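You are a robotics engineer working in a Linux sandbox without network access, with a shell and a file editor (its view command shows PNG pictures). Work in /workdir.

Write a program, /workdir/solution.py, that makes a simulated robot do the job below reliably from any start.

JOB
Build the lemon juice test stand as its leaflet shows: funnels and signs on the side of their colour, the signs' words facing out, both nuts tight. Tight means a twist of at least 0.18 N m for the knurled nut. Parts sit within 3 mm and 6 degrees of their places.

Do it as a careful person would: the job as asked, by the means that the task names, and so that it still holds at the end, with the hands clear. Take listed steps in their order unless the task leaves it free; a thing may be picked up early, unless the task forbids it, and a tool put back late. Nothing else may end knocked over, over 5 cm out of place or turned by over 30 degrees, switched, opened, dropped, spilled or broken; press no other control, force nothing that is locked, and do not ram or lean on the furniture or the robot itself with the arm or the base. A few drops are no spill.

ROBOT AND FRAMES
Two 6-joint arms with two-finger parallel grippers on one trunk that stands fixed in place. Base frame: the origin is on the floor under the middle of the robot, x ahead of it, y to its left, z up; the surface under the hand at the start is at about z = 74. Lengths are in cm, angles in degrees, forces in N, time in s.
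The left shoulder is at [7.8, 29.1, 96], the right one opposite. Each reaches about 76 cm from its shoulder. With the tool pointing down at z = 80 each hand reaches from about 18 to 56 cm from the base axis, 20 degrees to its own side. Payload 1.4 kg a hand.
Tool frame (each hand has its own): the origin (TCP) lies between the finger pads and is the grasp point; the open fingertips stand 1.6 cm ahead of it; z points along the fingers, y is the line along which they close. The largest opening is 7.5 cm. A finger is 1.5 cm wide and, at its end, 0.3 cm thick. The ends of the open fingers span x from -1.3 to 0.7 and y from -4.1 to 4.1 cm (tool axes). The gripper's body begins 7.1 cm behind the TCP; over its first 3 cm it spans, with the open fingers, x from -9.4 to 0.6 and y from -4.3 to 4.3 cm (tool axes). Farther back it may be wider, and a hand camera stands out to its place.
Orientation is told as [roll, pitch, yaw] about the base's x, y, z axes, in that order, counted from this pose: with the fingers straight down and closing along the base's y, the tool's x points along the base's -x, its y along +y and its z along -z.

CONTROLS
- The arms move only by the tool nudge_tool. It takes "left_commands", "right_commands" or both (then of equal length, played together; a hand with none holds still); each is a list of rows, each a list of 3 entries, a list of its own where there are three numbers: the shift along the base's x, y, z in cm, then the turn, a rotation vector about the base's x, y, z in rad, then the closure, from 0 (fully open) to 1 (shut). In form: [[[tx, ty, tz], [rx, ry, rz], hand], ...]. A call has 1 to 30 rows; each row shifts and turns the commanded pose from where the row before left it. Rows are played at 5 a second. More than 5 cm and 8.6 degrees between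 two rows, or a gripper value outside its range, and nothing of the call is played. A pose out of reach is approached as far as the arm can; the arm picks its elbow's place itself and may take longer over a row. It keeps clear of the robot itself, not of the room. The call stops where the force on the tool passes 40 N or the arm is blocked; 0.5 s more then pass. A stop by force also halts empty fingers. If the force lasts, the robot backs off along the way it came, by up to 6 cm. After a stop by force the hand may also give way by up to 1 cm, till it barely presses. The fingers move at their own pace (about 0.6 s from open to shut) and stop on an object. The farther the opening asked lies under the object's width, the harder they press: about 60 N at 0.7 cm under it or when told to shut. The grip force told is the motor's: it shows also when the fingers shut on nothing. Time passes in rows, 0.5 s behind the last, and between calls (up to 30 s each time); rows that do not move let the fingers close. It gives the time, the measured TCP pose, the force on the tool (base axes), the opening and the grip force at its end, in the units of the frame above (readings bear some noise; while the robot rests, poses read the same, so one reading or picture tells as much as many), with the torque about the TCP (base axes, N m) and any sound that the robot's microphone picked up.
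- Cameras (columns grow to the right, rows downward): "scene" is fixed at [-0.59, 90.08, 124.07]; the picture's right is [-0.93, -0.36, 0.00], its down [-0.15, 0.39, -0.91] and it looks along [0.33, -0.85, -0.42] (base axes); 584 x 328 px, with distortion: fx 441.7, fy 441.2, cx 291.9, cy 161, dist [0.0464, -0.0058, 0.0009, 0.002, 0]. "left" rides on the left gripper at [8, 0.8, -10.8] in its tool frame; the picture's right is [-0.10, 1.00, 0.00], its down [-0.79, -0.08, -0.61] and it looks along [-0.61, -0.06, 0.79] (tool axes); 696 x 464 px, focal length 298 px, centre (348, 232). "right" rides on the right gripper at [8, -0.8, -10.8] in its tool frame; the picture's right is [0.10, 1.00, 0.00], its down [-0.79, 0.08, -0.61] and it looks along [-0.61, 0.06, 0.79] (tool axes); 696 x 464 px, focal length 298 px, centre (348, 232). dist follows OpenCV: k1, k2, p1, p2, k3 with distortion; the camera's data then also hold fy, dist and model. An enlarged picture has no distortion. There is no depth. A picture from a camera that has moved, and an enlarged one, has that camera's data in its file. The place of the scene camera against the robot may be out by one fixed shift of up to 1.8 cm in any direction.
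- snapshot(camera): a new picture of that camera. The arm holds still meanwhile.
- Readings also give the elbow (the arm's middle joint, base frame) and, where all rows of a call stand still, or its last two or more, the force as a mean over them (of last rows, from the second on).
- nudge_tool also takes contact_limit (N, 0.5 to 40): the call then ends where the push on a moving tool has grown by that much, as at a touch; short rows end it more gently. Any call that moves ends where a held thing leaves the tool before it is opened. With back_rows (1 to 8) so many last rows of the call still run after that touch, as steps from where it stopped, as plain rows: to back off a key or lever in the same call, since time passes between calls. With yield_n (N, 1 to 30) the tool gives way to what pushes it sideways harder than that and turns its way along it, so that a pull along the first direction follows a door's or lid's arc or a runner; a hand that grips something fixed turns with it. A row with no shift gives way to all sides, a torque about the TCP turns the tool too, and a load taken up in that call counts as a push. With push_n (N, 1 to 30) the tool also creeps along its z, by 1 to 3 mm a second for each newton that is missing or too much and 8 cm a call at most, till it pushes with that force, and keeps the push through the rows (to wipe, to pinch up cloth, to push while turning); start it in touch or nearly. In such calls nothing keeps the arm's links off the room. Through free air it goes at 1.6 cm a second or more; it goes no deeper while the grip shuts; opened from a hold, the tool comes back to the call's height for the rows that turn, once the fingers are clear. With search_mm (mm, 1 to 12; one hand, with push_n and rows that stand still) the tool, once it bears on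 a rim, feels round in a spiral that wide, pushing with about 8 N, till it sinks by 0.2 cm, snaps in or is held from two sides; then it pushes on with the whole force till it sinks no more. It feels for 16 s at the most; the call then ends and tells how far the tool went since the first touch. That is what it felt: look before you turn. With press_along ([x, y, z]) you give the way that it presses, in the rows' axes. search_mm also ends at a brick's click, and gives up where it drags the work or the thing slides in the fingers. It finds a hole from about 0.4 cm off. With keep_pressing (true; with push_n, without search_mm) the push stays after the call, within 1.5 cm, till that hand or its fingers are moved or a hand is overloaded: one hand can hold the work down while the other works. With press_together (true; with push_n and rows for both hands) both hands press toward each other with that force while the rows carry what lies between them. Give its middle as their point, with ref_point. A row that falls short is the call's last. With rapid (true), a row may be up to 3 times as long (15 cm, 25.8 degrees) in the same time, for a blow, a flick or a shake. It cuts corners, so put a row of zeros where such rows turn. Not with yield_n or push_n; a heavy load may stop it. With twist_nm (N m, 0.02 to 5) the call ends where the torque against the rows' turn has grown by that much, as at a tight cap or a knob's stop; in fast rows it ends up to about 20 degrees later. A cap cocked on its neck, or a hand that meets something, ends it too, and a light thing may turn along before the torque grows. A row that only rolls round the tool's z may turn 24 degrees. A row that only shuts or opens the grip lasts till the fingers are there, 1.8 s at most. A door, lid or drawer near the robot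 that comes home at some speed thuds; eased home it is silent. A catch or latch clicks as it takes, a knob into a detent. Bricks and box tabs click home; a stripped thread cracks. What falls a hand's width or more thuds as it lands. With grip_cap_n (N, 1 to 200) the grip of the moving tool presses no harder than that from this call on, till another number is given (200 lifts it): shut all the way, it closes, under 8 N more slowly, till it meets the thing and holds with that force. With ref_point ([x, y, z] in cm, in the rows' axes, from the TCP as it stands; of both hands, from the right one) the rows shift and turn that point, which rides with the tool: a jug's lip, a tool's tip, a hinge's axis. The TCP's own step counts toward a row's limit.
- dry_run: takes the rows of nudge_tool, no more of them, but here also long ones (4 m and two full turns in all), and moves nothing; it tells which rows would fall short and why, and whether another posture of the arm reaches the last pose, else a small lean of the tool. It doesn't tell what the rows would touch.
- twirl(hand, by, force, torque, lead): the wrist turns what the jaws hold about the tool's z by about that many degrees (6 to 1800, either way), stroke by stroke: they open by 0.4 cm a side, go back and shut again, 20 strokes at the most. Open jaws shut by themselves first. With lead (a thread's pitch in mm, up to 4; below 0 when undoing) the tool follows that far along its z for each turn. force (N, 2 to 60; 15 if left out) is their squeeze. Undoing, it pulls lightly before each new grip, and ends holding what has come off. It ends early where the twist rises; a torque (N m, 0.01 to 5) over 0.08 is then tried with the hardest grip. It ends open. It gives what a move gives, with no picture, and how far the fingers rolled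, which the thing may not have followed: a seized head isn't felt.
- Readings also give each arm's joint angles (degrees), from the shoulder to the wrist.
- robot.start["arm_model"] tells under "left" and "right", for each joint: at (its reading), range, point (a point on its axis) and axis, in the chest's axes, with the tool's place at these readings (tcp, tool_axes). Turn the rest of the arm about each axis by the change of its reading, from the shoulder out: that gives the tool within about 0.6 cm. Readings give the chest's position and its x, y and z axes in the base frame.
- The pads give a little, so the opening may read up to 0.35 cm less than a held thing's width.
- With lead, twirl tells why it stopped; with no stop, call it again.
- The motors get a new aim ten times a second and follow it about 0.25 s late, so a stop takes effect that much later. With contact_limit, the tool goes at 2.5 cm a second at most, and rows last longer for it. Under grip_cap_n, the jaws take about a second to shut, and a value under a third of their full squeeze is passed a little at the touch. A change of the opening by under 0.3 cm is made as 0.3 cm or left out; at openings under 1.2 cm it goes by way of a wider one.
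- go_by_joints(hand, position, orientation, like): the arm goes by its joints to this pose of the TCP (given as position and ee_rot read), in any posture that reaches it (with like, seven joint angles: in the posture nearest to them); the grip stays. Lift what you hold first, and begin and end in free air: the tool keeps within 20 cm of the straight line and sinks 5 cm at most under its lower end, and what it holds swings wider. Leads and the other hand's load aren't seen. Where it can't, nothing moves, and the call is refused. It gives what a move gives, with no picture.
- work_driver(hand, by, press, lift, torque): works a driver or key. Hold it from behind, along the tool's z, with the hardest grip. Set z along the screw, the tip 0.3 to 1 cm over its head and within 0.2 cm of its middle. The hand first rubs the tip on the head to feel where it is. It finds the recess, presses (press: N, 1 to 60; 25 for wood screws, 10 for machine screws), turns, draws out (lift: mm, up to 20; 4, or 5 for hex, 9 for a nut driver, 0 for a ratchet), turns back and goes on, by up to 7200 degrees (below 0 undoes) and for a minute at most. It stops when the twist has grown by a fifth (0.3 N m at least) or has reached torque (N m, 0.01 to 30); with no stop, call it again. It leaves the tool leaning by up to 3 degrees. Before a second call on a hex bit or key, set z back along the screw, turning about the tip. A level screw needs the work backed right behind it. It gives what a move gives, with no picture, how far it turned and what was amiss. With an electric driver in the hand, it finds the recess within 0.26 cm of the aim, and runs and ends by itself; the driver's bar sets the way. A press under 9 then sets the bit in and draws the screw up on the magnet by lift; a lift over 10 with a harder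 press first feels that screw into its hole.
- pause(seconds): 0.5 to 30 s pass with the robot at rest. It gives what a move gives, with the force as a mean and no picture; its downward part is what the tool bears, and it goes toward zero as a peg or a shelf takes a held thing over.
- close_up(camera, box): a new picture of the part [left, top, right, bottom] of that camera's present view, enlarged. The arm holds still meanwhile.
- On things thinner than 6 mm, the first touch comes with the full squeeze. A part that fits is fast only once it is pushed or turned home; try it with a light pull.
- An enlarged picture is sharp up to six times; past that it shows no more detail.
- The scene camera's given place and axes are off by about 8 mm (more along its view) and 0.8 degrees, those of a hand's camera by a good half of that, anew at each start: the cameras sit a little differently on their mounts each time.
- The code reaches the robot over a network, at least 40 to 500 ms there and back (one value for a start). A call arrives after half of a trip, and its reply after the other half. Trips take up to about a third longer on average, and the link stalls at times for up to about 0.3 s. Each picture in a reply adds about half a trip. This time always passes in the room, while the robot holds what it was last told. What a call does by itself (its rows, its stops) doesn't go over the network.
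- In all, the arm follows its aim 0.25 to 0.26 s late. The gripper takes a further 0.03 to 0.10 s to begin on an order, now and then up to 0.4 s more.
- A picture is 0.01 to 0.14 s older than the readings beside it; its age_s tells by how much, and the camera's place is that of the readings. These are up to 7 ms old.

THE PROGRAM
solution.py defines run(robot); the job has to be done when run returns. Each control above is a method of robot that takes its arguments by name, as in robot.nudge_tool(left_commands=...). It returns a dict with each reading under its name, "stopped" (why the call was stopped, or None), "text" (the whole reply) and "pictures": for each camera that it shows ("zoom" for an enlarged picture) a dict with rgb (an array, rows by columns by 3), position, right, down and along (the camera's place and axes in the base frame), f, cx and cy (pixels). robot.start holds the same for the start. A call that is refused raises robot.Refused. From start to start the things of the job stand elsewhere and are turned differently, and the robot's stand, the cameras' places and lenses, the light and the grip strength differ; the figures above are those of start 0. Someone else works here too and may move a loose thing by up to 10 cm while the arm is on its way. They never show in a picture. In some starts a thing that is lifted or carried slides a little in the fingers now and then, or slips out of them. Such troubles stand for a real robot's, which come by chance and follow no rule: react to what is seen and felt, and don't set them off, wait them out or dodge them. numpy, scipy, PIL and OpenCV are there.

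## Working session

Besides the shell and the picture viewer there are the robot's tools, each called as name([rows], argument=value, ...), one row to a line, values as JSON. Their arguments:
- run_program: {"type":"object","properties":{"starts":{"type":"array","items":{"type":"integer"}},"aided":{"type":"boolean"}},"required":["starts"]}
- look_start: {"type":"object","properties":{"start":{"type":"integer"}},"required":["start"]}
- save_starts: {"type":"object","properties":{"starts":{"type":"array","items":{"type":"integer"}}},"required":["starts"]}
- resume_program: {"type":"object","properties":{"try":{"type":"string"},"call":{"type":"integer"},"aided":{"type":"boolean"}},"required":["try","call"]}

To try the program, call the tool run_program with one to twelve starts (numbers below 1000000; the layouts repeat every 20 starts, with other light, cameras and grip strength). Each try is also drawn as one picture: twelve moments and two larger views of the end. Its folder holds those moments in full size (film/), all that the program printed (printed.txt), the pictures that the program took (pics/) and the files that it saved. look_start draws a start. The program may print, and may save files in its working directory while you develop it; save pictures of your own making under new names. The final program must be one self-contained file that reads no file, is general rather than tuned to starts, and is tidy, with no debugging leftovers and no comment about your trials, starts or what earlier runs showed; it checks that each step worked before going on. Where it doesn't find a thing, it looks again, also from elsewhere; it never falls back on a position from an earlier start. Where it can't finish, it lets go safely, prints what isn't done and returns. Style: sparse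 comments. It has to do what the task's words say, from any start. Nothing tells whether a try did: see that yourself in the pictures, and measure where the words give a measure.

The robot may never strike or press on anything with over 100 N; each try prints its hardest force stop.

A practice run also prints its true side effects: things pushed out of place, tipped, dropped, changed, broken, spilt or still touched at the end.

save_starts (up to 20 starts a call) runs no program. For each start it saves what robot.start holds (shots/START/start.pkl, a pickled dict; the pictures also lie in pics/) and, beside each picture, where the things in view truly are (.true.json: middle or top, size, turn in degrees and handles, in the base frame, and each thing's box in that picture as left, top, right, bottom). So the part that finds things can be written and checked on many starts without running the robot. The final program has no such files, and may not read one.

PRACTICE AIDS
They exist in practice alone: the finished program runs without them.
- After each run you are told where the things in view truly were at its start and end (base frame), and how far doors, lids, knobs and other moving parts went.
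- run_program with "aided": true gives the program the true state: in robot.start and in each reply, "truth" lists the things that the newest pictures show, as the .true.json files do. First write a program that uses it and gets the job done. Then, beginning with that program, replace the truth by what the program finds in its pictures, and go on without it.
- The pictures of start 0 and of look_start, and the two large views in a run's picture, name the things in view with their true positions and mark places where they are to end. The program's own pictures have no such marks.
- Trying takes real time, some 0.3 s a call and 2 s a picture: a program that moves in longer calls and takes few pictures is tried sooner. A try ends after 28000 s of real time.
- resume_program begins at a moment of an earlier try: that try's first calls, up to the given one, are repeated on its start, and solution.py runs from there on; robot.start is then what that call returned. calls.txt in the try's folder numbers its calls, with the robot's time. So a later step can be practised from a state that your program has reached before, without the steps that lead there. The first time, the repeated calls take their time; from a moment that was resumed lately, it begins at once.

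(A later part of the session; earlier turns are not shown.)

```bash
cd /workdir && cat src/j_hands.py
```

```text
# ---------------------------------------------------------------- taking and placing

GRIP_FORCE = dict(sign=25, glass=14, post=30, bridge=30, nut=25, funnel=30, sieve=25, cone=20)
# How far a part is inside what takes it.
DEPTH = dict(sign=1.0, glass=0.7, post=1.6, bridge=2.2, nut=0.4, funnel=2.4, sieve=1.0, cone=2.8)
# How far off a part's heading may be thought, where it shows little.
DOUBT = dict(sieve=25, cone=9)
# For each try at a seat: how far to aim beyond it, as the camera looks, and how far to swing the part's ends.
ASIDE = ((0.05, 0), (0.03, 0), (0.15, 0), (0.03, 0), (-0.09, 0), (0.03, 0.1), (0.03, -0.1), (0.25, 0), (-0.19, 0))


def in_the_way(room, *parts):
    held = [s for arm in room.arms if arm.load and arm.load[0] not in parts for s in arm.load[0].solids(arm.tool @ arm.load[1])]
    return room.solids(parts) + held


def fit_resting(room, part, views, sideways=0.3, turning=1.5, guess=None, vertical=0.12):
    shape, guess = part.shape, part.shape.levelled(part.pose if guess is None else guess)
    angles = np.array([0.4, 0.4, turning])
    if lean_of(guess) > 1:
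        levers = [norm(np.delete(apply(inv(shape.middle), shape.corners), axis, 1)).max() for axis in (X, Y, Z)]
        angles = np.maximum(np.minimum(np.degrees(sideways / np.array(levers)), 10), [0, 0, turning])
    spread = spread_in(guess @ shape.middle, guess, np.r_[0, 0, 0, angles * [1, 1, shape.period > 0]])
    spread[:3, :3] = np.diag([sideways, sideways, vertical])
    fit = Fit(shape, guess, spread, views, in_the_way(room, part))
    say('    see', part.name, round(fit.match, 2), round(fit.weakest, 2), fit.count, step_to(guess, fit.pose)) #dev
    return fit


def fit_held(room, arm, views, looseness=1.0):
    """Updates how the part lies in the hand, trying also whether it has slid."""
    part, held = arm.load
    tool, others = arm.tool, in_the_way(room, part)

    def fit_within(*sigmas):
        return Fit(part.shape, tool @ held, spread_in(tool, tool @ held, np.array(sigmas)), views, others)

    fit = fit_within(*looseness * np.array([0.12, 0.04, 0.12, 0.8, 1.5, 0.8]))
    for sigmas in ((0.5, 0.08, 0.6, 1.5, 4.5, 1.5), (0.7, 0.12, 0.9, 3, 14, 3)):
        slid = fit_within(*sigmas)
        if slid.worth > fit.worth + 0.12 * fit.good:
            fit = slid
            fit.slid = True #dev
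        if fit.good:
            arm.load = part, inv(tool) @ fit.pose
            break
    say('    held', part.name, round(fit.match, 2), round(fit.weakest, 2), fit.count, step_to(held, inv(tool) @ fit.pose), 'SLID' * hasattr(fit, 'slid')) #dev
    return fit


def look_at_held(room, arm, looseness=1.0):
    return fit_held(room, arm, [room.look(arm, corners_of(arm.load[0], arm.tool @ arm.load[1]))], looseness)


def close_on(arm, part, grasp, pose):
    held = inv(arm.tool) @ pose
    arm.grip(0, GRIP_FORCE[part.kind])
    say('    width', arm.width) #dev
    if not max(grasp.width - 0.6, 0.4 * grasp.width) < arm.width < grasp.width + 0.4:
        arm.grip(grasp.opening)
        arm.line(arm.tool @ shift(z=-BACK_OFF))
        raise Trouble(f"the fingers missed the {part.name}")
    arm.load, arm.grasp = (part, shift(y=-(held @ grasp.pose)[1, 3]) @ held), grasp


def look_round(room, part, place, closely=False):
    """Pictures of a place from three sides, keeping clear of all that may lie about it."""
    arm = min(room.arms, key=lambda arm: (bool(arm.load), -arm.side * place[Y]))
    column = drum((13, 0), (13, max(corners_of(part)[:, 2].max() - TABLE, 5)))
    views, fixtures = [], room.fixtures
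    room.fixtures = fixtures + [(column, standing(*part.pose[:2, 3]))]
    try:
        room.park(arm.mate)
        q = room.viewpoints(arm, place, (24, 50) if closely else (32, 58), 4000, partner=True)
        eyes = (arm.tool_at(q) @ arm.mount)[:, :3, 3]
        sight = place - eyes
        slope = np.degrees(np.arcsin(-sight[:, 2] / norm(sight)))
        cost = np.abs(slope - 60) + norm(sight) + 60 * ~Eye(shift(*place)).sees(eyes, room.solids([part]))
        for bearing in np.array([-45, 0, 45]) * arm.side:
            turned_off = np.abs(np.degrees(np.arctan2(sight[:, 1], sight[:, 0])) - bearing)
            for k in np.argsort(cost + turned_off)[:3]:
                with contextlib.suppress(Trouble):
                    room.travel(arm, q[k])
                    size = norm(part.shape.body - part.shape.middle[:3, 3]).max() + 2.5
                    views.append(room.look(arm, place + size * np.vstack([np.eye(3), -np.eye(3)]) if closely else None))
                    break
            cost = cost + 40 * (norm(eyes - eyes[k]) < 8) if len(q) else cost
    finally:
        room.fixtures = fixtures
    return views


def likeliest(room, part, views, guesses):
    """The best score, for colour, edges and firm rest, that the part gets at a guess or anywhere else, and the pose."""
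    shape, votes = part.shape, colour_votes(room, part, views)

    def rated(guess, least_colour=-1.0):
        fit = fit_resting(room, part, views, 0.4, DOUBT.get(part.kind, 2), guess, 0.3)
        colour, skin = max(votes(apply(fit.pose, shape.body)).mean(), least_colour), apply(fit.pose, shape.skin)
        low = skin[:, 2].min() - TABLE
        afloat = max(-low, min(low, *(solid.gap(T, skin, 3).min() for solid, T in room.solids([part]))))
        on_its_peg = part.kind == "sieve" and lean_of(fit.pose) > 165
        unsteady = 1 if on_its_peg else np.clip(afloat - 0.35, 0, 1)
        score = 0.5 * colour + fit.worth * min(1, fit.count / 60) - 0.3 * unsteady
        say('      like', round(colour, 2), round(afloat, 2), round(score, 2), (fit.pose @ shape.middle)[:3, 3], round(lean_of(fit.pose))) #dev
        return score, shape.levelled(fit.pose)

    found = [rated(T, 0.3) for T in guesses]
    for count, rests in ((3, [standing(0, 0)]), (12, [laid_down(shape, T) for T in any_attitudes(100)]), (8, None)):
        found += [rated(T) for T in tumbled(votes, shape, room.table, count, rests)]
    for _ in range(2):
        pose = max(found, key=lambda option: option[0])[1]
        variants = [pose, overturned(shape, pose), laid_down(shape, pose), laid_down(shape, overturned(shape, pose))]
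        found += [rated(spun(votes, shape, T) if part.kind == "funnel" else T) for T in variants]
    return max(found, key=lambda option: option[0] + 0.05 * (lean_of(option[1]) < 1))


def find_again(room, part, *guesses):
    """Seeks a part, however it may lie: round its last place, then all over the table. Gives the wide views of it."""
    front, _, right, left = room.table
    last, guesses = np.r_[(part.pose @ part.shape.middle)[:2, 3], TABLE + 3], [part.pose, *guesses]
    elsewhere, found = grid((front + 12, front + 40), np.linspace(right + 20, left - 20, 3), [TABLE + 3]), []
    for place in [last, *sorted(elsewhere, key=lambda place: norm(place - last))]:
        views = look_round(room, part, place)
        score, pose = likeliest(room, part, views, guesses) if views else (0, None)
        if score > 0.6:
            close = look_round(room, part, (pose @ part.shape.middle)[:3, 3], closely=True) or views
            score, pose = likeliest(room, part, close, [pose])
            found.append((score, pose, views, close))
            say('    found again', part.name, round(score, 2), (pose @ part.shape.middle)[:3, 3], round(lean_of(pose))); truth(part.kind) #dev
            if score > 0.95:
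                break
    score, pose, views, close = max(found, key=lambda option: option[0], default=(0, None, None, None))
    if score < 0.75:
        raise Lost(f"the {part.name} is not to be found")
    if norm(step_to(part.pose, pose)) > 10 or lean_of(pose) > 6:
        part.keyed = part.kind not in ("sign", "cone")
    if part.kind == "sign" and not part.keyed:
        pose, part.keyed = read_sign(room, max(close, key=lambda view: abs(apply(inv(pose), view.eye)[Y])), pose)
    part.pose = part.shape.levelled(overturned(part.shape, pose) if part.kind == "bridge" and lean_of(pose) > 90 else pose)
    return views


def pick(room, arm, part, grasp):
    """Takes the part and lifts it, unless a closer look calls for another plan."""
    room.park(arm.mate)
    arm.opening = grasp.opening
    room.travel(arm, arm.joints(part.pose @ grasp.pose @ shift(z=-BACK_OFF)))
    view = room.look(arm, np.vstack([corners_of(part, shift(d, d) @ part.pose) for d in (-0.7, 0.7)]))
    fit = fit_resting(room, part, [view], 0.4, 3 if part.keyed and part.kind == "cone" else DOUBT.get(part.kind, 3))
    if not fit.good:
        raise Astray(f"the {part.name} is not where it was")
    pose = fit.pose
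    if part.kind == "sign":
        pose, read = read_sign(room, view, pose)
        part.keyed |= read
    change = step_to(part.pose, pose)
    part.pose = part.shape.levelled(pose)
    if norm(change[3:]) > (6 if lean_of(part.pose) < 1 else 15) or norm(change[:3]) > 1.2:
        return
    tool = part.pose @ grasp.pose
    arm.follow(np.vstack([arm.straight(A, B) for A, B in ((arm.tool, tool @ shift(z=-3)), (tool @ shift(z=-3), tool))]), 1.0)
    say('    came', step_to(arm.tool, tool)) #dev
    arm.settle(tool)
    if np.ptp(corners_of(part)[:, 2]) < 0.9:
        arm.sink(arm.tool[2, 3] - tool[2, 3] + 0.4, np.eye(4))
        say('    touched', step_to(arm.tool, tool)) #dev
    close_on(arm, part, grasp, part.pose)
    look_at_held(room, arm)
    arm.line(shift(z=lift_for(part)) @ arm.tool)
    look_at_held(room, arm, 0.6)


def hand_over(room, part, taker, grasp, pose):
    giver = taker.mate
    room.park(taker)
    room.travel(giver, giver.joints(pose @ inv(giver.load[1])))
    look_at_held(room, giver, 0.7)
    pose, taker.opening = giver.tool @ giver.load[1], grasp.opening
    room.travel(taker, taker.joints(pose @ grasp.pose @ shift(z=-STAND_OFF)))
    try:
        for back, doubt in ((3.5, 0.5), (1.5, 0.15), (0, 0.1)):
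            view = room.look(taker, np.vstack([corners_of(part, shift(d, d, d) @ pose) for d in (-doubt, doubt)]))
            view.hands = hand_solids(taker.tool, taker.width) + hand_solids(pose @ inv(giver.load[1]), giver.width)
            fit = Fit(part.shape, pose, doubt * np.array([1, 1, 1, 4, 4, 4]), [view])
            say('    offered', round(fit.match, 2), round(fit.weakest, 2), fit.count, step_to(pose, fit.pose)) #dev
            if fit.match < 0.47 and back > 1:
                raise Trouble(f"the {part.name} can't be made out in the other hand")
            pose = fit.pose if fit.match > 0.47 else pose
            taker.line(pose @ grasp.pose @ shift(z=-back), 0.8)
            say('    came', step_to(taker.tool, pose @ grasp.pose @ shift(z=-back))) #dev
        close_on(taker, part, grasp, pose)
    except Trouble:
        taker.line(pose @ grasp.pose @ shift(z=-STAND_OFF))
        raise
    giver.load = None
    giver.grip(giver.grasp.opening)
    giver.line(giver.tool @ shift(z=-STAND_OFF))
    look_at_held(room, taker, 1.5)


def show_to_mate(room, arm):
    """Shows the other hand what the part's outline leaves open: a cone's square socket, or a sign's words."""
    (part, held), viewer = arm.load, arm.mate
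    found = meeting(room, part, arm, Grasp(inv(held), arm.grasp.opening, arm.grasp.width), PEEKS[part.kind])
    if not found:
        raise Trouble(f"the {part.name} can't be brought into view")
    pose, peek = found
    part.setbacks += [(arm, pose @ inv(held)), (viewer, pose @ peek.pose)]
    room.park(viewer)
    room.travel(arm, arm.joints(pose @ inv(held)))
    look_at_held(room, arm, 0.7)
    pose = arm.tool @ arm.load[1]
    room.travel(viewer, viewer.joints(pose @ peek.pose))
    view = room.look(viewer, np.vstack([corners_of(part, shift(d, d, d) @ pose) for d in (-1, 1)]))
    pose = Fit(part.shape, pose, [0.6, 0.6, 0.6, 2, 2, 2], [view]).pose
    if part.kind == "sign":
        proper, part.keyed = read_sign(room, view, pose)
    else:
        options = pose @ turn(Z, [0, 30, 60])
        matches = [Fit(SHAPES["socket"], T, [0.04] * 3 + [1.5] * 3, [view], search=False).match for T in options]
        say('    socket', np.array(matches)) #dev
        proper, part.keyed = options[np.argmax(matches)], max(matches) > sorted(matches)[1] + 0.2
    arm.load = part, arm.load[1] @ inv(pose) @ proper


def let_go(room, arm, goal):
    (part, held), height = arm.load, arm.tool[2, 3]
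    arm.relax()
    if arm.tool[2, 3] > height + 0.3:
        arm.sink(arm.tool[2, 3] - height - 0.1, held)
    part.pose, arm.load = upright(arm.tool @ held), None
    arm.grip(arm.grasp.opening)
    arm.line(arm.tool @ shift(z=-BACK_OFF))
    settled = shift(z=goal[2, 3] - part.pose[2, 3]) @ part.pose
    view = room.look(arm, np.vstack([corners_of(part), corners_of(part, settled)]))
    fit = max((fit_resting(room, part, [view], guess=T) for T in (settled, part.pose)), key=lambda fit: fit.worth)
    if not fit.good:
        raise Astray(f"the {part.name} has not stayed where it was put")
    part.pose = read_sign(room, view, fit.pose)[0] if part.kind == "sign" else fit.pose


def fit_support(room, support, views, shape=None, apart=(), looseness=1.0):
    guess = upright(support.pose) if looseness >= 1 else support.pose
    fit = Fit(shape or support.shape, guess, np.array([0.25, 0.25, 0.2, 0.6, 0.6, 0.7]) * looseness, views,
              in_the_way(room, support, *apart))
    say('    base', support.name, round(fit.match, 2), round(fit.weakest, 2), fit.count, step_to(support.pose, fit.pose)) #dev
    if fit.good:
        support.pose = fit.pose
    return fit


def aim(room, arm, seat, yaw, looseness=0.3):
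    """Looks at the held part and its seat together; gives the pose that the part is to have."""
    part, held = arm.load
    if part.kind == "bridge":
        posts = [seat.below("post", s) for s in (-1, 1)]
        views = [room.look(arm)] + [room.look(arm, apply(post.pose, ring(3, POST_TOP))) for post in posts]
        fit_held(room, arm, views, looseness)
        fit = fit_support(room, seat.support, views, SHAPES["frame"], posts, max(looseness, 0.4))
    else:
        views = [room.look(arm)] if seat.support.kind in ("slab", "bridge") else []
        views.append(room.look(arm, np.vstack([corners_of(part, arm.tool @ held), corners_of(part, seat.pose())])))
        fit_held(room, arm, views[-1:], looseness)
        fit = fit_support(room, seat.support, views, looseness=max(looseness, 0.4))
    if looseness > 1 and not fit.good:
        raise Amiss(f"the {seat.support.name} can't be made out")
    return seat.pose() @ turn(Z, yaw)


def insert(room, arm, seat, goal):
    """Lowers the held part into its seat; after a miss it aims anew, and later a little aside."""
    part = arm.load[0]
    depth, yaw = DEPTH[part.kind], yaw_of(inv(seat.pose()) @ goal)
    radius, entered = part.shape.radius if part.shape.period else 0.1, min(0.4, depth / 2)

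    def tool_for(height):
        return shift(z=height) @ goal @ inv(arm.load[1])

    def height():
        return (arm.tool @ arm.load[1])[2, 3] - goal[2, 3]

    def askew():
        return step_to(arm.tool @ arm.load[1], goal)[5] * bool(part.shape.period)

    def press_home():
        arm.line(moved(arm.tool @ arm.load[1], [0, 0, -height() - 0.2, 0, 0, askew()]) @ inv(arm.load[1]), 0.6, free=False)
        say('    down', step_to(goal, arm.tool @ arm.load[1])) #dev
        if height() > 0.15:
            arm.wiggle(3, arm.load[1])

    room.park(arm.mate)
    room.travel(arm, arm.joints(tool_for(depth + 1.4)))
    beyond = 0.0
    for attempt, (ahead, twist) in enumerate(ASIDE):
        if attempt % 3 == 0:
            arm.line(tool_for(depth + 1.4), 0.6, free=False)
            goal = aim(room, arm, seat, yaw, 1.5)
        arm.line(tool_for(depth + 0.35), 0.8, free=not attempt)
        say('    came', step_to(goal, arm.tool @ arm.load[1])) #dev
        arm.trim(shift(z=depth) @ goal, arm.load[1], 0.07, 3, radius)
        goal = aim(room, arm, seat, yaw)
        sight = goal[:3, 3] + [0, 0, depth] - (arm.tool @ arm.mount)[:3, 3]
        sight /= norm(sight[:2])
        target = moved(goal, [*(ahead + beyond) * sight[:2], depth - 0.05, 0, 0, np.degrees(twist / max(radius, 2))])
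        arm.trim(target, arm.load[1], radius=radius)
        if height() > depth + 0.6:
            arm.sink(height() - depth - 0.25, arm.load[1])
            arm.trim(target, arm.load[1], tries=4, radius=radius)
        arm.sink(height() - depth + 0.6, arm.load[1])
        say('    probe', depth, step_to(goal, arm.tool @ arm.load[1])) #dev
        if height() > depth - entered:
            arm.wiggle(2.5, arm.load[1])
            say('    wiggle', step_to(goal, arm.tool @ arm.load[1])) #dev
        if height() < depth - entered:
            press_home()
        goal = aim(room, arm, seat, yaw)
        say('    seen', step_to(goal, arm.tool @ arm.load[1]), round(beyond, 2)) #dev
        truth(part.kind) #dev
        if height() < (0.8 if part.kind == "post" else min(0.3, depth / 2.5)):
            if part.kind in ("funnel", "sieve") and abs(askew()) > 2:
                press_home()
            return
        # A part that stands on the rim has a known height, which tells how far along the line of sight it is.
        if abs(height() - depth) < 0.25:
            beyond = float(np.clip(0.8 * (height() - depth) / min(sight[Z], -0.3), -0.25, 0.35))
        arm.line(shift(z=depth + 0.8 - height()) @ arm.tool, 0.5, free=False)
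    raise Amiss(f"the {part.name} does not go in")


def set_down(room, arm, pose):
    room.park(arm.mate)
    room.travel(arm, arm.joints(shift(z=2.5) @ pose @ inv(arm.load[1])))
    look_at_held(room, arm, 0.7)
    arm.line(shift(z=0.3) @ pose @ inv(arm.load[1]), 0.7)
    arm.line(shift(z=-0.3) @ pose @ inv(arm.load[1]), 0.5, free=False)
    say('    set', step_to(pose, arm.tool @ arm.load[1])) #dev
    let_go(room, arm, pose)


# ---------------------------------------------------------------- the nuts

PITCH, THREAD, NUT_OPENING, TIGHTENING = 0.1, 0.6, 5.4, 0.35


def widest_sweep(room, seat):
    """The arm, the hold and the headings with which a nut can be turned farthest at a stroke."""
    headings, place, options = np.arange(-140, 141, 10.0), seat.pose()[:3, 3], []
    for arm, tilt, bend in itertools.product(room.arms, range(0, 50, 7), (41, 48, 55)):
        hold = pinch(0, 0, 0.55, 1.0, 0, tilt)
        able = np.ones(len(headings), bool)
        for height in (3.0, -THREAD):
            q = arm.joints(standing(*place + [0, 0, height], headings) @ hold)
            able &= leeway(q) > 4
        able &= q[:, 2] > bend + 5
        able[able] = room.clearance(arm, q[able], NUT_OPENING, without=[seat.part]) > 1 if able.any() else False
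        labels, count = ndimage.label(able)
        for run in (headings[labels == k + 1] for k in range(count)):
            span = min(np.ptp(run), 180)
            options.append((span - 1.5 * tilt + 3 * bend, arm, hold, run.mean() + span / 2, span))
    options = [option for option in options if option[4] >= 30]
    if not options:
        raise NoWay("the nut is out of reach")
    return max(options, key=lambda option: option[0])[1:]


def swing(arm, nut, hold, start, end, speed, press=0.0, **options):
    """Swings the hand round the nut's axis; gives the heading reached and the reply."""
    headings = np.linspace(start, end, int(abs(end - start) / 4) + 2)
    heights = nut.pose[2, 3] + np.minimum(headings - start, 0) * PITCH / 360
    path = arm.timed(arm.joints(standing(*nut.pose[:2, 3], heights, headings) @ hold)[1:], speed)
    push = np.array([arm.bracing(np.array([0, 0, -press]), np.eye(4), q) for q in path])
    reply = arm.send(arm.with_lead(path) + push, **options)
    return end + wrap(yaw_of(arm.tool @ inv(hold)) - end), reply


def screw_on(room, seat):
    """Runs a nut down its stud stroke by stroke, then tightens it."""
    nut = seat.part
    arm, hold, start, span = widest_sweep(room, seat)

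    def gap():
        views = [room.look(arm), room.look(arm, corners_of(nut))]
        fit_support(room, seat.support, views)
        fit = fit_resting(room, nut, views[1:])
        if not fit.good or norm(step_to(seat.pose(), fit.pose)[:2]) > 0.7:
            raise Trouble("the nut is not on its stud")
        nut.pose = upright(fit.pose)
        truth('nut') #dev
        return step_to(seat.pose(), nut.pose)[Z] + THREAD

    def come():
        arm.opening = NUT_OPENING
        room.travel(arm, arm.joints(standing(*nut.pose[:3, 3] + [0, 0, 3], start) @ hold))
        gap()
        arm.line(standing(*nut.pose[:3, 3], start) @ hold)

    def grip(force):
        for _ in range(3):
            tool = standing(*nut.pose[:3, 3], start) @ hold
            say('   off', step_to(arm.tool, tool), arm.q[2].round()) #dev
            if norm(step_to(arm.tool, tool)[:3]) > 0.3:
                arm.settle(tool)
            arm.grip(0, force)
            if abs(arm.width - 2.4) < 0.3:
                return
            say('   MISSED', arm.width) #dev
            arm.grip(NUT_OPENING)
            arm.line(shift(z=3) @ arm.tool)
            come()
        raise Trouble("the fingers miss the nut")

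    def stroke(left):
        """Turns the nut and swings back; tells if it met a stop."""
        force, speed = (28, 3) if left < 0.15 else (15, 5)
        grip(force)
        heading, reply = swing(arm, nut, hold, start, start - span, speed, 1.5 * (left > THREAD - 0.15), twist_nm=0.2)
        torque = reply[arm.name + "_torque"][Z]
        stopped = bool(reply["stopped"]) or torque > np.median(idling) + 0.2
        if not stopped:
            idling.append(torque)
        say('   stroke', round(start - heading), arm.width, reply[arm.name + '_torque']) #dev
        arm.relax()
        arm.grip(NUT_OPENING)
        nut.pose = shift(z=(heading - start) * PITCH / 360) @ nut.pose
        swing(arm, nut, hold, heading, start, 5)
        return stopped

    def tighten():
        """Turns in short steps till the wrist reads enough more than it did while the nut ran free, and one step on."""
        grip(60)
        heading, torque = start, 0
        while torque < TIGHTENING and heading > start - span + 11:
            _, reply = swing(arm, nut, hold, heading, heading - 6, 1.5)
            heading -= 6
            torque = reply[arm.name + "_torque"][Z] - np.median(idling)
            say('   tighten', start - heading, round(torque, 2), arm.width); truth('nut') #dev
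        swing(arm, nut, hold, heading, heading - 6, 1.5)
        arm.relax()
        arm.grip(NUT_OPENING)
        return torque >= TIGHTENING

    idling = [0.1]
    room.park(arm.mate)
    come()
    for count in range(int(360 * 10 / span)):
        if count % 3 == 0:
            # Over many strokes the robot's command drifts from the one kept here.
            arm.reset()
            left = gap()
            say('   gap', left) #dev
        if stroke(left - count % 3 * span * PITCH / 360) and gap() < 0.15:
            if tighten():
                arm.line(shift(z=3) @ arm.tool)
                return
            swing(arm, nut, hold, yaw_of(arm.tool @ inv(hold)), start, 5)
    raise Trouble("the nut does not get tight")
```

```bash
cd /workdir && cat src/k_job.py
```

```text
# ---------------------------------------------------------------- the job

class Seat:
    """A place in the stand: on top of its supports, at an offset in the first one's frame."""

    def __init__(self, room, kind, side):
        self.room, self.kind, self.side = room, kind, side
        self.colour = ("red" if side > 0 else "blue") if kind in ("sign", "funnel") else kind
        self.name = kind + {1: " on the red side", 0: "", -1: " on the blue side"}[side]
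        self.part, self.done = None, False

    def below(self, kind, side=None):
        return next(s.part for s in self.room.seats if s.kind == kind and side in (None, s.side))

    def above(self):
        """The filled seat that is stacked on this one."""
        kind = dict(funnel="sieve", sieve="cone").get(self.kind)
        return next((s for s in self.room.seats if (s.kind, s.side) == (kind, self.side) and s.part), None)

    @property
    def support(self):
        if self.kind in ("nut", "funnel"):
            return self.below("bridge")
        if self.kind in ("sieve", "cone"):
            return self.below("funnel" if self.kind == "sieve" else "sieve", self.side)
        return self.room.parts[0]

    def pose(self):
        slab, T, s = self.room.parts[0].pose, self.support.pose, self.side
        if self.kind in ("nut", "funnel"):
            T = T @ turn(Z, 180 * (abs(yaw_of(inv(slab) @ T)) > 90))
        x, y, rim = dict(
            sign=(SLOT_X, SLOT_Y, SLAB_TOP), glass=(RING_X, ROW_Y, SLAB_TOP), post=(SOCKET_X, ROW_Y, SLAB_TOP),
            bridge=(0, ROW_Y, SLAB_TOP - DEPTH["post"] + POST_TOP), nut=(SOCKET_X, 0, POST_TOP - POST_WOOD),
            funnel=(RING_X, 0, BRIDGE_TOP), sieve=(0, 0, FUNNEL_TOP), cone=(0, 0, 3.2))[self.kind]
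        T = T @ shift(s * x, y, rim - DEPTH[self.kind])
        return standing(*T[:3, 3], yaw_of(slab)) if self.kind == "sieve" else T

    def askew(self, part):
        return abs(wrap(yaw_of(inv(self.pose()) @ part.pose), part.shape.period)) if part.shape.period else 0

    def takes(self, part):
        miss, low = inv(self.pose()) @ part.pose, -0.45 - THREAD * (self.kind == "nut")
        return part.keyed and norm(miss[:2, 3]) < 0.7 and low < miss[2, 3] < 0.45 and self.askew(part) < 4.5 and lean_of(miss) < 6


def make_seats(room):
    return [Seat(room, kind, side) for kind in ("sign", "glass", "post", "bridge", "nut", "funnel", "sieve", "cone")
            for side in ((0,) if kind == "bridge" else (1, -1))]


def next_seat(room):
    return next((seat for seat in room.seats if not seat.done), None)


def see_turn(room, seat, views):
    """Notes how far a funnel, a sieve or a cone has turned in its seat, if the views agree; a cone takes its sieve along."""
    part = seat.part
    fits = [fit_resting(room, part, [view], 0.3, DOUBT.get(part.kind, 8), vertical=0.25) for view in views]
    turns = [wrap(yaw_of(inv(part.pose) @ fit.pose), 30 if part.kind == "cone" else part.shape.period) for fit in fits if fit.good]
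    say('    TURN', part.name, np.array(turns), round(seat.askew(part), 1)) #dev
    if len(turns) > 1 and np.ptp(turns) < 4:
        for turning in (part, seat.support) if part.kind == "cone" else (part,):
            turning.pose = turning.pose @ turn(Z, np.median(turns))


def check_stand(room, views):
    """Follows the slab if it has moved, seeks each part that the views should show but don't, and reopens spoilt seats."""
    slab, strays = room.parts[0], []
    sightings = [fit.pose for fit in map(slab_in, views) if fit]
    if sightings and all(norm(step_to(slab.pose, T) * [1, 1, 0, 0, 0, 0.25]) > 1 for T in sightings):
        move = standing(*sightings[0][:2, 3], slab.pose[2, 3], yaw_of(sightings[0])) @ inv(slab.pose)
        for part in [p for p in room.parts if p.done or p is slab]:
            part.pose = move @ part.pose
    stacked = [seat for seat in room.seats if seat.part and seat.kind in ("funnel", "sieve", "cone")]
    for seat in stacked:
        if seat.kind != "sieve" or not seat.above():
            see_turn(room, seat, views)
    for part in [p for p in room.parts[1:] if views and p.kind != "rack" and not room.holder(p)]:
        others = in_the_way(room, part)
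        view, = best_views(views, part.shape, part.pose, others, 1)
        if share_seen(view, part.shape, part.pose, others) > 0.6 and norm(part.pose[:3, 3] - view.eye) < 55:
            fit = fit_resting(room, part, [view], 0.4, DOUBT.get(part.kind, 2), vertical=0.25)
            say('    CHECK', part.name, part.done, round(fit.match, 2), round(fit.weakest, 2), fit.count, round(norm(part.pose[:3, 3] - view.eye))) #dev
            if fit.match < 0.2:
                with contextlib.suppress(Lost):
                    find_again(room, part)
                    strays.append(part)
    for seat in room.seats[::-1]:
        if seat.part and (not seat.takes(seat.part) if seat.part in strays else seat in stacked and seat.askew(seat.part) > 5):
            reopen(room, seat)


def reopen(room, seat):
    """Gives up a seat, after taking off what is stacked on its part."""
    say('    REOPEN', seat.name, step_to(seat.pose(), seat.part.pose)) #dev
    above = seat.above()
    if above:
        rider = above.part
        reopen(room, above)
        rider.keyed = rider.kind != "cone"
        put_aside(room, rider)
    if seat.part:
        seat.part.done, seat.part, seat.done = False, None, False


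def recover(room, arm, part, guesses):
    """Draws the hand back from where a part has gone astray, and finds it and all that it has moved."""
    with contextlib.suppress(Trouble):
        arm.line(arm.tool @ shift(z=-BACK_OFF))
    check_stand(room, find_again(room, part, *guesses))


def step_on(room, part, goals, seat=None):
    """Takes the next step toward one of the goals, in a seat or on the table; tells if the part is there."""
    empty_hands(room, part)
    steps = Planner(room, part, goals).steps()
    (how, arm, grasp, pose), origin = steps[0], part.pose
    say(room.robot.t, len(room.robot.log), part.name, [(h, a.name, round(180 - lean_of(g.pose)), T[:2, 3]) for h, a, g, T in steps]) #dev
    try:
        if how == "pick":
            pick(room, arm, part, grasp)
        elif seat and not part.keyed:
            show_to_mate(room, room.holder(part))
            return False
        elif how == "air":
            hand_over(room, part, arm, grasp, pose)
        elif how == "table" or not seat:
            set_down(room, arm, pose)
        else:
            insert(room, arm, seat, pose)
            let_go(room, arm, pose)
            say('    result', step_to(seat.pose(), part.pose), seat.takes(part)); truth(part.kind) #dev
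            return seat.takes(part)
        return how == "seat"
    except Trouble as trouble:
        say('    TROUBLE', trouble) #dev
        part.setbacks.append((arm, pose @ grasp.pose))
        with contextlib.suppress(Trouble):
            if isinstance(trouble, Astray):
                recover(room, arm, part, [origin, pose])
                return bool(seat) and seat.takes(part)
            if isinstance(trouble, Amiss):
                part.keyed = part.keyed and part.kind != "cone"
                check_stand(room, look_round(room, seat.support, seat.pose()[:3, 3], closely=seat.kind in ("sieve", "cone")))
        return False


def put_aside(room, part, places=None):
    places = free_poses(room, part) if places is None else places
    if not (places and any(step_on(room, part, places) for _ in range(10))):
        raise NoWay(f"there is no place for the {part.name}")


def empty_hands(room, but=None):
    for arm in room.arms:
        if arm.load and arm.load[0] is not but and not room.holder(but):
            put_aside(room, arm.load[0])


def make_way(room, part, goals):
    """Moves aside the nearest loose part that keeps the hands from this one; tells if there was one."""
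    parts = room.parts
    loose = [p for p in parts if p is not part and not p.done and p.kind not in ("slab", "rack", "sign")]
    loose.sort(key=lambda p: norm(p.pose[:2, 3] - part.pose[:2, 3]))
    for count, other in enumerate(loose[:4]):
        with contextlib.suppress(NoWay):
            try:
                room.parts = [p for p in parts if p not in loose[:count + 1]]
                Planner(room, part, goals).steps()
            finally:
                room.parts = parts
            put_aside(room, other, free_poses(room, other, keep_out=[(drum((20, 0), (20, 9)), upright(part.pose))]))
            return True
    return False


def look_ahead(room):
    """Moves aside, while there is room for it, each part that the growing stand would keep the hands from."""
    future = copy.copy(room)
    future.parts, future.seats = [p for p in room.parts if p.kind in ("slab", "rack")], make_seats(future)
    for seat in future.seats:
        for part in room.parts:
            if part.kind == seat.kind not in ("sign", "post") and seat.side < 1 and not within_grasp(future, part, [part.pose]):
                say('AHEAD', part.name, part.pose[:2, 3]) #dev
                with contextlib.suppress(NoWay):
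                    put_aside(room, part, within_grasp(future, part, free_poses(room, part)[::1 if part.kind == "bridge" else 5]))
        seat.part = Part(seat.kind, seat.pose())
        future.parts.append(seat.part)


def find_missing(room):
    listed = collections.Counter((part.kind, part.colour) for part in room.parts)
    for kind, colour in (collections.Counter((seat.kind, seat.colour) for seat in room.seats) - listed).elements():
        part = Part(kind, standing(45, 0), None if colour == kind else colour)
        find_again(room, part)
        room.parts.append(part)


def fill(room, seat):
    """Puts a part in the seat, unless an earlier seat turns out to be empty."""
    free = [p for p in room.parts if (p.kind, p.colour) == (seat.kind, seat.colour) and not p.done]
    part = min(free, key=lambda p: (not room.holder(p), norm(p.pose[:2, 3] - seat.pose()[:2, 3])))
    for _ in range(24):
        goals = turned(seat.pose(), 30 if part.kind == "cone" and not part.keyed else part.shape.period)
        try:
            if step_on(room, part, goals, seat):
                part.done, seat.part = True, part
        except NoWay:
            if not make_way(room, part, goals):
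                if part.margin < 0.5:
                    raise
                part.margin = 0.4
        if seat.part or seat is not next_seat(room):
            return
    raise Trouble(f"the {part.name} could not be put in its place")


def fasten(room, seat):
    empty_hands(room)
    try:
        screw_on(room, seat)
        seat.done = True
    except Trouble as trouble:
        say('    TROUBLE', trouble) #dev
        for arm in room.arms:
            arm.grip(NUT_OPENING)
        with contextlib.suppress(Trouble):
            find_again(room, seat.part)
        if not seat.takes(seat.part):
            reopen(room, seat)


def build(room):
    """Fills the seats in their order and looks the stand over, till nothing is left to do."""
    for _ in range(len(room.seats) + 14):
        seat = next_seat(room)
        if not seat:
            bridge = room.seats[0].below("bridge")
            with contextlib.suppress(Trouble):
                check_stand(room, look_round(room, bridge, bridge.pose[:3, 3]))
            if not next_seat(room):
                return
            continue
        if not seat.part:
            fill(room, seat)
        if seat.part and seat.kind == "nut":
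            fasten(room, seat)
        else:
            seat.done = bool(seat.part)
        checkpoint(room, f'{seat.kind}{seat.side}') #dev


def withdraw(room):
    """Sets down whatever is still held and draws both hands back."""
        empty_hands(room)
    for arm in room.arms + room.arms[:1]:
            room.park(arm)


def run(robot):
    room = Room(robot)
    room.seats = make_seats(room)
    try:
        survey(room)
        find_missing(room)
        checkpoint(room, 'survey') #dev
        look_ahead(room)
        build(room)
    except Exception as trouble:
        say(traceback.format_exc()) #dev
        print(f"Stopped: {trouble}.")
    withdraw(room)
    left = [seat.name for seat in room.seats if not seat.done]
    print("Not done: " + ", ".join(left) if left else "The stand is built.")
```

```bash
cd /workdir && cat src/b_arm.py; cat dev/q3.py
```

```text
# ---------------------------------------------------------------- the arms

JOINT_LOW = np.array([-140, -85, 5, -87, -87, -117.0])
JOINT_HIGH = np.array([140, 115, 172, 87, 87, 117.0])
UPPER_ARM, FOREARM, FOREARM_BEND = 26.4, np.hypot(6, 24.5), np.degrees(np.arctan2(6, 24.5))
# With the elbow straighter than this, the joints' friction reads as a large force.
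STRETCHED = 33
WRIST_TO_TCP = shift(4.4, 0, 16.63)
FULL_OPENING = 7.5
FRICTION = np.array([0.65, 0.5, 1.06, 1.15, 1.25, 1.0])
SWING_PLAY, GEAR_GIVE = 0.18, 0.06
STIFFNESS = np.array([80, 80, 80, 10, 10, 10.0])
PULSE_START, PULSE_SLOPE = 1.35, 1.8


def chain(side, q):
    """Frames of the elbow, the pitch joint, the wrist and the tool."""
    q = np.moveaxis(np.asarray(q, float), -1, 0)
    elbow = shift(6, 30 * side, 96) @ turn(Z, q[0]) @ shift(2) @ turn(Y, q[1]) @ shift(z=UPPER_ARM)
    pitch = elbow @ turn(Y, q[2]) @ shift(-6, 0, 24.5)
    wrist = pitch @ turn(Y, q[3]) @ shift(z=7.4) @ turn(X, q[4])
    return elbow, pitch, wrist, wrist @ turn(Z, q[5]) @ WRIST_TO_TCP


def forward(side, q):
    return chain(side, q)[-1]


def inverse(side, T):
    """Joint angles for a tool pose; NaN where it is out of reach."""
    w = (T @ inv(WRIST_TO_TCP))[..., :3, 3] - [6, 30 * side, 96]
    swing = np.degrees(np.arctan2(w[..., 1], w[..., 0]))
    M = turn(Z, -swing) @ T
    pitch = np.degrees(np.arctan2(M[..., 0, 2], M[..., 2, 2])) % 360
    lean = np.degrees(np.arcsin(np.clip(-M[..., 1, 2], -1, 1)))
    roll = yaw_of(turn(X, -lean) @ turn(Y, -pitch) @ M)
    x = np.hypot(w[..., 0], w[..., 1]) - 2 - 7.4 * np.sin(np.radians(pitch))
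    z = w[..., 2] - 7.4 * np.cos(np.radians(pitch))
    c = (x * x + z * z - UPPER_ARM ** 2 - FOREARM ** 2) / (2 * UPPER_ARM * FOREARM)
    e = np.arccos(np.where(np.abs(c) <= 1, c, np.nan))
    shoulder = np.degrees(np.arctan2(x, z) - np.arctan2(FOREARM * np.sin(e), UPPER_ARM + FOREARM * np.cos(e)))
    elbow = np.degrees(e) + FOREARM_BEND
    return np.stack([swing, shoulder, elbow, pitch - shoulder - elbow, lean, roll], -1)


def jacobian(side, q, point=np.eye(4)):
    return step_to(forward(side, q) @ point, forward(side, q + 0.01 * np.eye(6)) @ point).T / 0.01


def leeway(q):
    """Degrees left to the nearest joint limit, or to the stretched elbow."""
    room = np.minimum(q - JOINT_LOW, JOINT_HIGH - q).min(-1)
    return np.nan_to_num(np.minimum(room, (q[..., 2] - STRETCHED) / 2), nan=-99.0)


def loading(q):
    """Friction and sag of each joint as angles; both grow with the weight that it bears."""
    a = np.radians(np.cumsum(q[1:4]))
    wrist = (0.089 + 0.067 * np.cos(np.radians(q[4]))) * np.sin(a[2])
    elbow = wrist + 0.55 * np.sin(a[1] - 0.24)
    shoulder = elbow + 0.9 * np.sin(a[0])
    return FRICTION + [0, 1.25 * abs(shoulder), 0, 4 * abs(wrist), 0, 0], np.array([0, -0.35 * shoulder, -0.3 * elbow, 0, 0, 0])


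def nominal_mount(side):
    """The hand camera's pose in its tool frame."""
    T = shift(8.0, 0.77 * side, -10.77)
    axes = [[-0.0972 * side, 0.9953, -0.001], [-0.7866, -0.077 * side, -0.6126], [-0.6098, -0.0596 * side, 0.7903]]
    T[:3, :3] = Rotation.from_matrix(np.transpose(axes)).as_matrix()
    return T


def paces(count, ramp=5):
    """Steps, as shares of the top speed, that ease in and out."""
    k = np.arange(count) + 0.5
    return np.minimum(1, np.minimum(k, count - k) / ramp)


class Arm:
    """One arm: its readings, its calibration and moves that allow for the joints' friction."""

    def __init__(self, robot, name):
        self.robot, self.name = robot, name
        self.side = 1 if name == "left" else -1
        self.mount = nominal_mount(self.side)
        self.errors = np.zeros(15)
        self.gain, self.bias = np.ones(6), np.zeros(6)
        self.threshold = np.full((2, 6), PULSE_START)
        self.load = self.grasp = self.mate = None
        self.read(robot.start, None)
        self.opening = FULL_OPENING

    def pose_read(self):
        T = shift(*self.reading[0])
        T[:3, :3] = Rotation.from_euler("xyz", self.reading[1], degrees=True).as_matrix()
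        return T @ turn(Y, 180)

    def read(self, reply, command):
        """Joint angles, sharpened by the finer reading of the tool's place and freed of the gears' play."""
        j, s = reply[self.name + "_joint angles"], -self.side
        q = np.array([s * j[0], j[1], j[3], j[4], s * (j[5] - 90), s * j[6]])
        self.reading = reply[self.name + "_position"], reply[self.name + "_ee_rot"]
        weight = 1 / np.array([0.012] * 3 + [0.04] * 3)
        A = np.vstack([jacobian(self.side, q) * weight[:, None], np.eye(6) / 0.035])
        b = np.r_[step_to(forward(self.side, q), self.pose_read()) * weight, np.zeros(6)]
        q = q + np.linalg.lstsq(A, b, rcond=None)[0]
        self.command = q if command is None else command
        strain = self.command - q - loading(q)[1]
        self.q = q - np.r_[np.clip(2 * strain[0], -SWING_PLAY, SWING_PLAY), GEAR_GIVE * strain[1:]]
        self.width = reply[self.name + "_grip_width"]

    def tool_at(self, q, errors=None):
        """errors: six joint offsets, the shift of the arm's foot, six for the camera's mount."""
        errors = self.errors if errors is None else errors
        return shift(*errors[6:9]) @ forward(self.side, q + errors[:6])

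    def camera_mount(self, errors=None):
        return moved(self.mount, (self.errors if errors is None else errors)[9:])

    def joints(self, T):
        return inverse(self.side, shift(*-self.errors[6:9]) @ T) - self.errors[:6]

    @property
    def friction(self):
        return self.gain * loading(self.q)[0]

    @property
    def sag(self):
        return self.bias + loading(self.q)[1]

    @property
    def rest(self):
        """A command that strains nothing but keeps the swing joint's play taken up."""
        return self.q + self.sag + np.eye(6)[0] * np.copysign(0.65 * self.friction[0], self.command[0] - self.q[0])

    @property
    def tool(self):
        return self.tool_at(self.q)

    def rows(self, commands):
        commands = np.vstack([self.command, commands])
        commands[1:] = np.clip(commands[1:], JOINT_LOW, JOINT_HIGH)
        commands[1:, 2] = np.maximum(commands[1:, 2], FOREARM_BEND + 2)
        T = forward(self.side, commands)
        self.command = commands[-1]
        closure = float(np.clip(1 - self.opening / FULL_OPENING, 0, 1))
        return [[d[:3].tolist(), np.radians(d[3:]).tolist(), closure] for d in step_to(T[:-1], T[1:])]

    def send(self, commands, **options):
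        return send({self: commands}, **options)

    def with_lead(self, path):
        """Commands that run ahead of each joint by as much as its friction holds it back."""
        commands, last, way = [], self.q.copy(), np.zeros(6)
        lead = self.command - self.q
        way[0] = np.copysign(0.65, lead[0])
        for q in path:
            going = np.abs(q - last) > 0.12
            way = np.where(going, np.sign(q - last), way)
            last = np.where(going, q, last)
            friction, sag = loading(q)
            lead = lead + np.clip(self.bias + sag + way * self.gain * friction - lead, -1.6, 1.6)
            commands.append(q + lead)
        self.way = way
        return np.array(commands)

    def learn(self, travelled):
        clear = np.abs(travelled) > 0.6
        miss = np.clip(self.command - self.q - self.way * self.friction - self.sag, -0.4, 0.4) * clear
        self.bias[1:] = np.clip(self.bias + 0.15 * miss, -0.4, 0.4)[1:]
        self.gain = np.clip(self.gain + 0.15 * miss * self.way, 0.6, 1.5)

    def timed(self, corners, speed):
        """Rows along a joint path, easing in and out; speed is the top step in cm a row."""
        corners = np.vstack([self.q, corners])
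        fine = np.concatenate([np.linspace(a, b, 6)[1:] for a, b in zip(corners[:-1], corners[1:])])
        fine = np.vstack([self.q, fine])
        T = forward(self.side, fine)
        d = step_to(T[:-1], T[1:])
        length = np.maximum.reduce([norm(d[:, :3]), 0.65 * norm(d[:, 3:]), 0.5 * np.abs(np.diff(fine, axis=0)).max(1)])
        s = np.r_[0, np.cumsum(length + 1e-6)]
        calls = int(s[-1] / (25 * speed)) + 1
        count = next(n for n in range(4, 31) if paces(n).sum() * speed * calls >= s[-1])
        t = np.cumsum(np.tile(paces(count), calls))
        t *= s[-1] / t[-1]
        return np.stack([np.interp(t, s, fine[:, j]) for j in range(6)], 1)

    def follow(self, corners, speed=3.2, free=True, **options):
        start = self.q
        for _ in range(2):
            path = self.timed(corners, speed)
            before = path[max(0, len(path) - 5)] if len(path) > 5 else self.q.copy()
            reply = self.send(self.with_lead(path), **options)
            # Taking up the joints' friction at the start can pass for a blocked arm.
            if "blocked" not in (reply["stopped"] or "") or np.abs(self.q - start).max() > 3:
                break
        if free and not reply["stopped"]:
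            self.learn(path[-1] - before)
        return reply

    def straight(self, A, B):
        d = step_to(A, B)
        n = int(max(norm(d[:3]), 0.3 * norm(d[3:])) / 1.0) + 1
        return self.joints(moved(A, np.linspace(0, 1, n + 1)[1:, None] * d))

    def line(self, T, speed=1.2, **options):
        path = self.straight(self.tool, T)
        if not np.isfinite(path).all() or leeway(path[-1]) < -5:
            raise NoWay("a pose is out of reach")
        return self.follow(path, speed, **options)

    def pulse(self, step):
        """Jerks each joint of the wrist just hard enough to slip by its small step."""
        way, before = np.sign(step), self.q.copy()
        rest = np.where(way, self.rest + step / 2, self.command)
        which = (way > 0).astype(int), np.arange(6)
        self.send([rest, rest + way * self.threshold[which] * self.friction + PULSE_SLOPE * step, rest])
        made = way * (self.q - before)
        short = np.clip(PULSE_SLOPE * (np.abs(step) - made), -0.5, 0.5) + 0.1 * (made < 0.02)
        self.threshold[which] = np.clip(self.threshold[which] + 0.45 * short * np.abs(way), 0.6, 2.4)

    def steps_to(self, goal, point, tolerance, radius):
        """Steps of the shoulder and the wrist that bring a point riding with the tool to the goal."""
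        weight = 1 / np.array([tolerance, tolerance, 0.01, 2.0, 2.0, min(3.0, np.degrees(tolerance / radius))])
        J = jacobian(self.side, self.q, point) * weight[:, None]
        miss = step_to(self.tool @ point, goal) * weight
        options = []
        for wrist in itertools.product((0, 1), repeat=3):
            A = J * (0, 1, 0, *wrist)
            step = np.linalg.solve(A.T @ A + 0.01 * np.eye(6), A.T @ miss)
            options.append((norm(miss - A @ step) ** 2 + 1.0 * sum(wrist), step))
        return min(options, key=lambda option: option[0])[1]

    def trim(self, goal, point, tolerance=0.035, tries=7, radius=3.0):
        """Sets the wrist so that the shoulder alone would bring the point to the goal."""
        self.relax()
        self.threshold += 0.2 * (PULSE_START - self.threshold)
        for _ in range(tries):
            step = self.steps_to(goal, point, tolerance, radius) * [0, 0, 0, 1, 1, 1]
            if not step.any():
                break
            self.pulse(np.clip(step, -0.9, 0.9))
        say('     trim', _, step_to(self.tool @ point, goal)) #dev

    def sink(self, depth, point):
        """Lowers by the shoulder alone; with the other joints at rest, friction can't bend the path."""
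        angle = -depth / jacobian(self.side, self.q, point)[2, 1]
        lead = self.q[1] + self.sag[1] + np.sign(angle) * self.friction[1]
        commands = np.tile(self.command, (5, 1))
        commands[:, 1] = lead + angle * np.linspace(0, 1, 5)
        return self.send(commands)

    def settle(self, tool):
        """Takes up what friction has left of the way to a pose."""
        self.trim(tool, np.eye(4), 0.08, 4)
        for _ in range(2):
            if not -0.25 < self.tool[2, 3] - tool[2, 3] < 0.15:
                self.sink(self.tool[2, 3] - tool[2, 3], np.eye(4))
                say('    sank', step_to(self.tool, tool)) #dev

    def bracing(self, force, point, q=None):
        """How far the joints must be commanded past their place for a point of the tool to exert a force."""
        J = jacobian(self.side, self.q if q is None else q, point)
        return np.degrees(np.degrees(J[:3]).T @ force / 100 / STIFFNESS)

    def wiggle(self, force, point, rows=8, strength=1.3):
        """Presses down while the wrist shakes off its friction."""
        push = self.bracing(np.array([0, 0, -force]), point)
        push[1:3] += np.sign(push[1:3]) * self.friction[1:3]
        k = np.arange(rows)[:, None]
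        shake = np.hstack([np.zeros((rows, 3)), np.cos(k * np.pi / 2 + np.array([0, 1, 0.5]) * np.pi / 2)])
        fade = np.minimum(1, (rows - 1 - k) / 2)
        return self.send(self.rest + push * np.minimum(1, (k + 1) / 3) + strength * fade * shake * self.friction)

    def relax(self):
        return self.send([self.rest])

    def reset(self):
        """Commands the pose that the tool has, after the robot has changed the command by itself."""
        place, turned_to = self.reading
        command = inverse(self.side, self.pose_read())
        command = command if np.isfinite(command).all() else self.q
        try:
            self.read(self.robot.go_by_joints(hand=self.name, position=place, orientation=turned_to), command)
        except self.robot.Refused:
            self.command = command

    def grip(self, opening, force=None):
        self.opening = opening
        return self.send([self.command], **({} if force is None else {"grip_cap_n": force}))


def send(commands, **options):
    """Plays joint commands on one arm or both; a stop leaves each arm commanded where it stands."""
    arms, count = list(commands), max(len(c) for c in commands.values())
    paths = np.array([np.vstack([arm.command, c, np.tile(c[-1], (count - len(c), 1))]) for arm, c in commands.items()])
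    tools = forward(1, paths)
    steps = step_to(tools[:, :-1], tools[:, 1:])
    pieces = np.maximum(norm(steps[..., :3]) / 4.7, norm(steps[..., 3:]) / 8.2).max(0).astype(int) + 1
    paths = np.concatenate([np.linspace(paths[:, i], paths[:, i + 1], n + 1, axis=1)[:, 1:] for i, n in enumerate(pieces)], 1)
    for start in range(0, paths.shape[1], 30):
        rows = {arm.name + "_commands": arm.rows(path[start:start + 30]) for arm, path in zip(arms, paths)}
        reply = arms[0].robot.nudge_tool(**rows, **options)
        for arm in (arms[0], arms[0].mate):
            arm.read(reply, None if reply["stopped"] else arm.command)
        short = "out of reach" in reply["text"]
        if short or reply["stopped"]:
            say('   RESET', [t for t in reply['text'].split('\n') if 'out of reach' in t]) #dev
            for arm in (arms[0], arms[0].mate) if reply["stopped"] else arms:
                arm.reset()
        for arm in (arms[0], arms[0].mate):
            if arm.load and ("left the tool" in (reply["stopped"] or "") or arm.width < 0.3 * arm.grasp.width):
                part, held = arm.load
                part.pose, arm.load = arm.tool @ held, None
                say('    DROP', part.name, part.pose[:3, 3]); truth(part.kind) #dev
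                raise Astray(f"the {part.name} has slipped out")
        if short or reply["stopped"]:
            break
    return reply

# true offsets (base axes, mm) from the slab's nominal places at each checkpoint
import pickle,glob,sys,numpy as np
tot={}
for d in sum([sorted(glob.glob(f'runs/{int(a):03d}_start*')) for a in sys.argv[1:]],[]):
    L=pickle.load(open(d+'/log.pkl','rb'));cks={int(f.split('ck_')[1][:4]):f.split('_')[-1][:-4] for f in glob.glob(d+'/ck_*')};last={};slab=None;out=[]
    for c,l in enumerate(L):
        for t in (l and l[2].get('truth')) or []:
            if 'slab' in t['name']: slab=t
            k={87.0:'B',87.9:'F',91.2:'S',92.7:'C'}.get(t['centre'][2])
            if slab and k:
                a=np.radians(slab['yaw']);R=np.array([[np.cos(a),-np.sin(a)],[np.sin(a),np.cos(a)]]);p=np.array(t['centre'][:2])
                if k=='F': b=np.radians(t['yaw']);p=p+.93*np.array([-np.sin(b),np.cos(b)])
                s=0 if k=='B' else np.sign((R.T@(p-slab['centre'][:2]))[0]);last[k,s]=10*(p-slab['centre'][:2]-R@[5.2*s,1])
        n=cks.get(c,'')
        if n[:4] in('funn','siev','cone'):
            s=int(n.lstrip('funelsivco'));out.append(n+' '+' '.join(f'{k}{last[k,s][0]:+.1f},{last[k,s][1]:+.1f}' for k in 'FSC' if (k,s) in last))
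            for k in 'FSC':
                if (k,s) in last: tot.setdefault((n[:4],k),[]).append(np.hypot(*last[k,s]))
    if out and '-q' not in sys.argv: print(d[5:],'B',last.get(('B',0),np.zeros(2)).round(1),' | '.join(o for o in out if o[0]!='f'))
for k,v in tot.items(): print(k,len(v),np.round([np.mean(v),np.max(v)],2))
```

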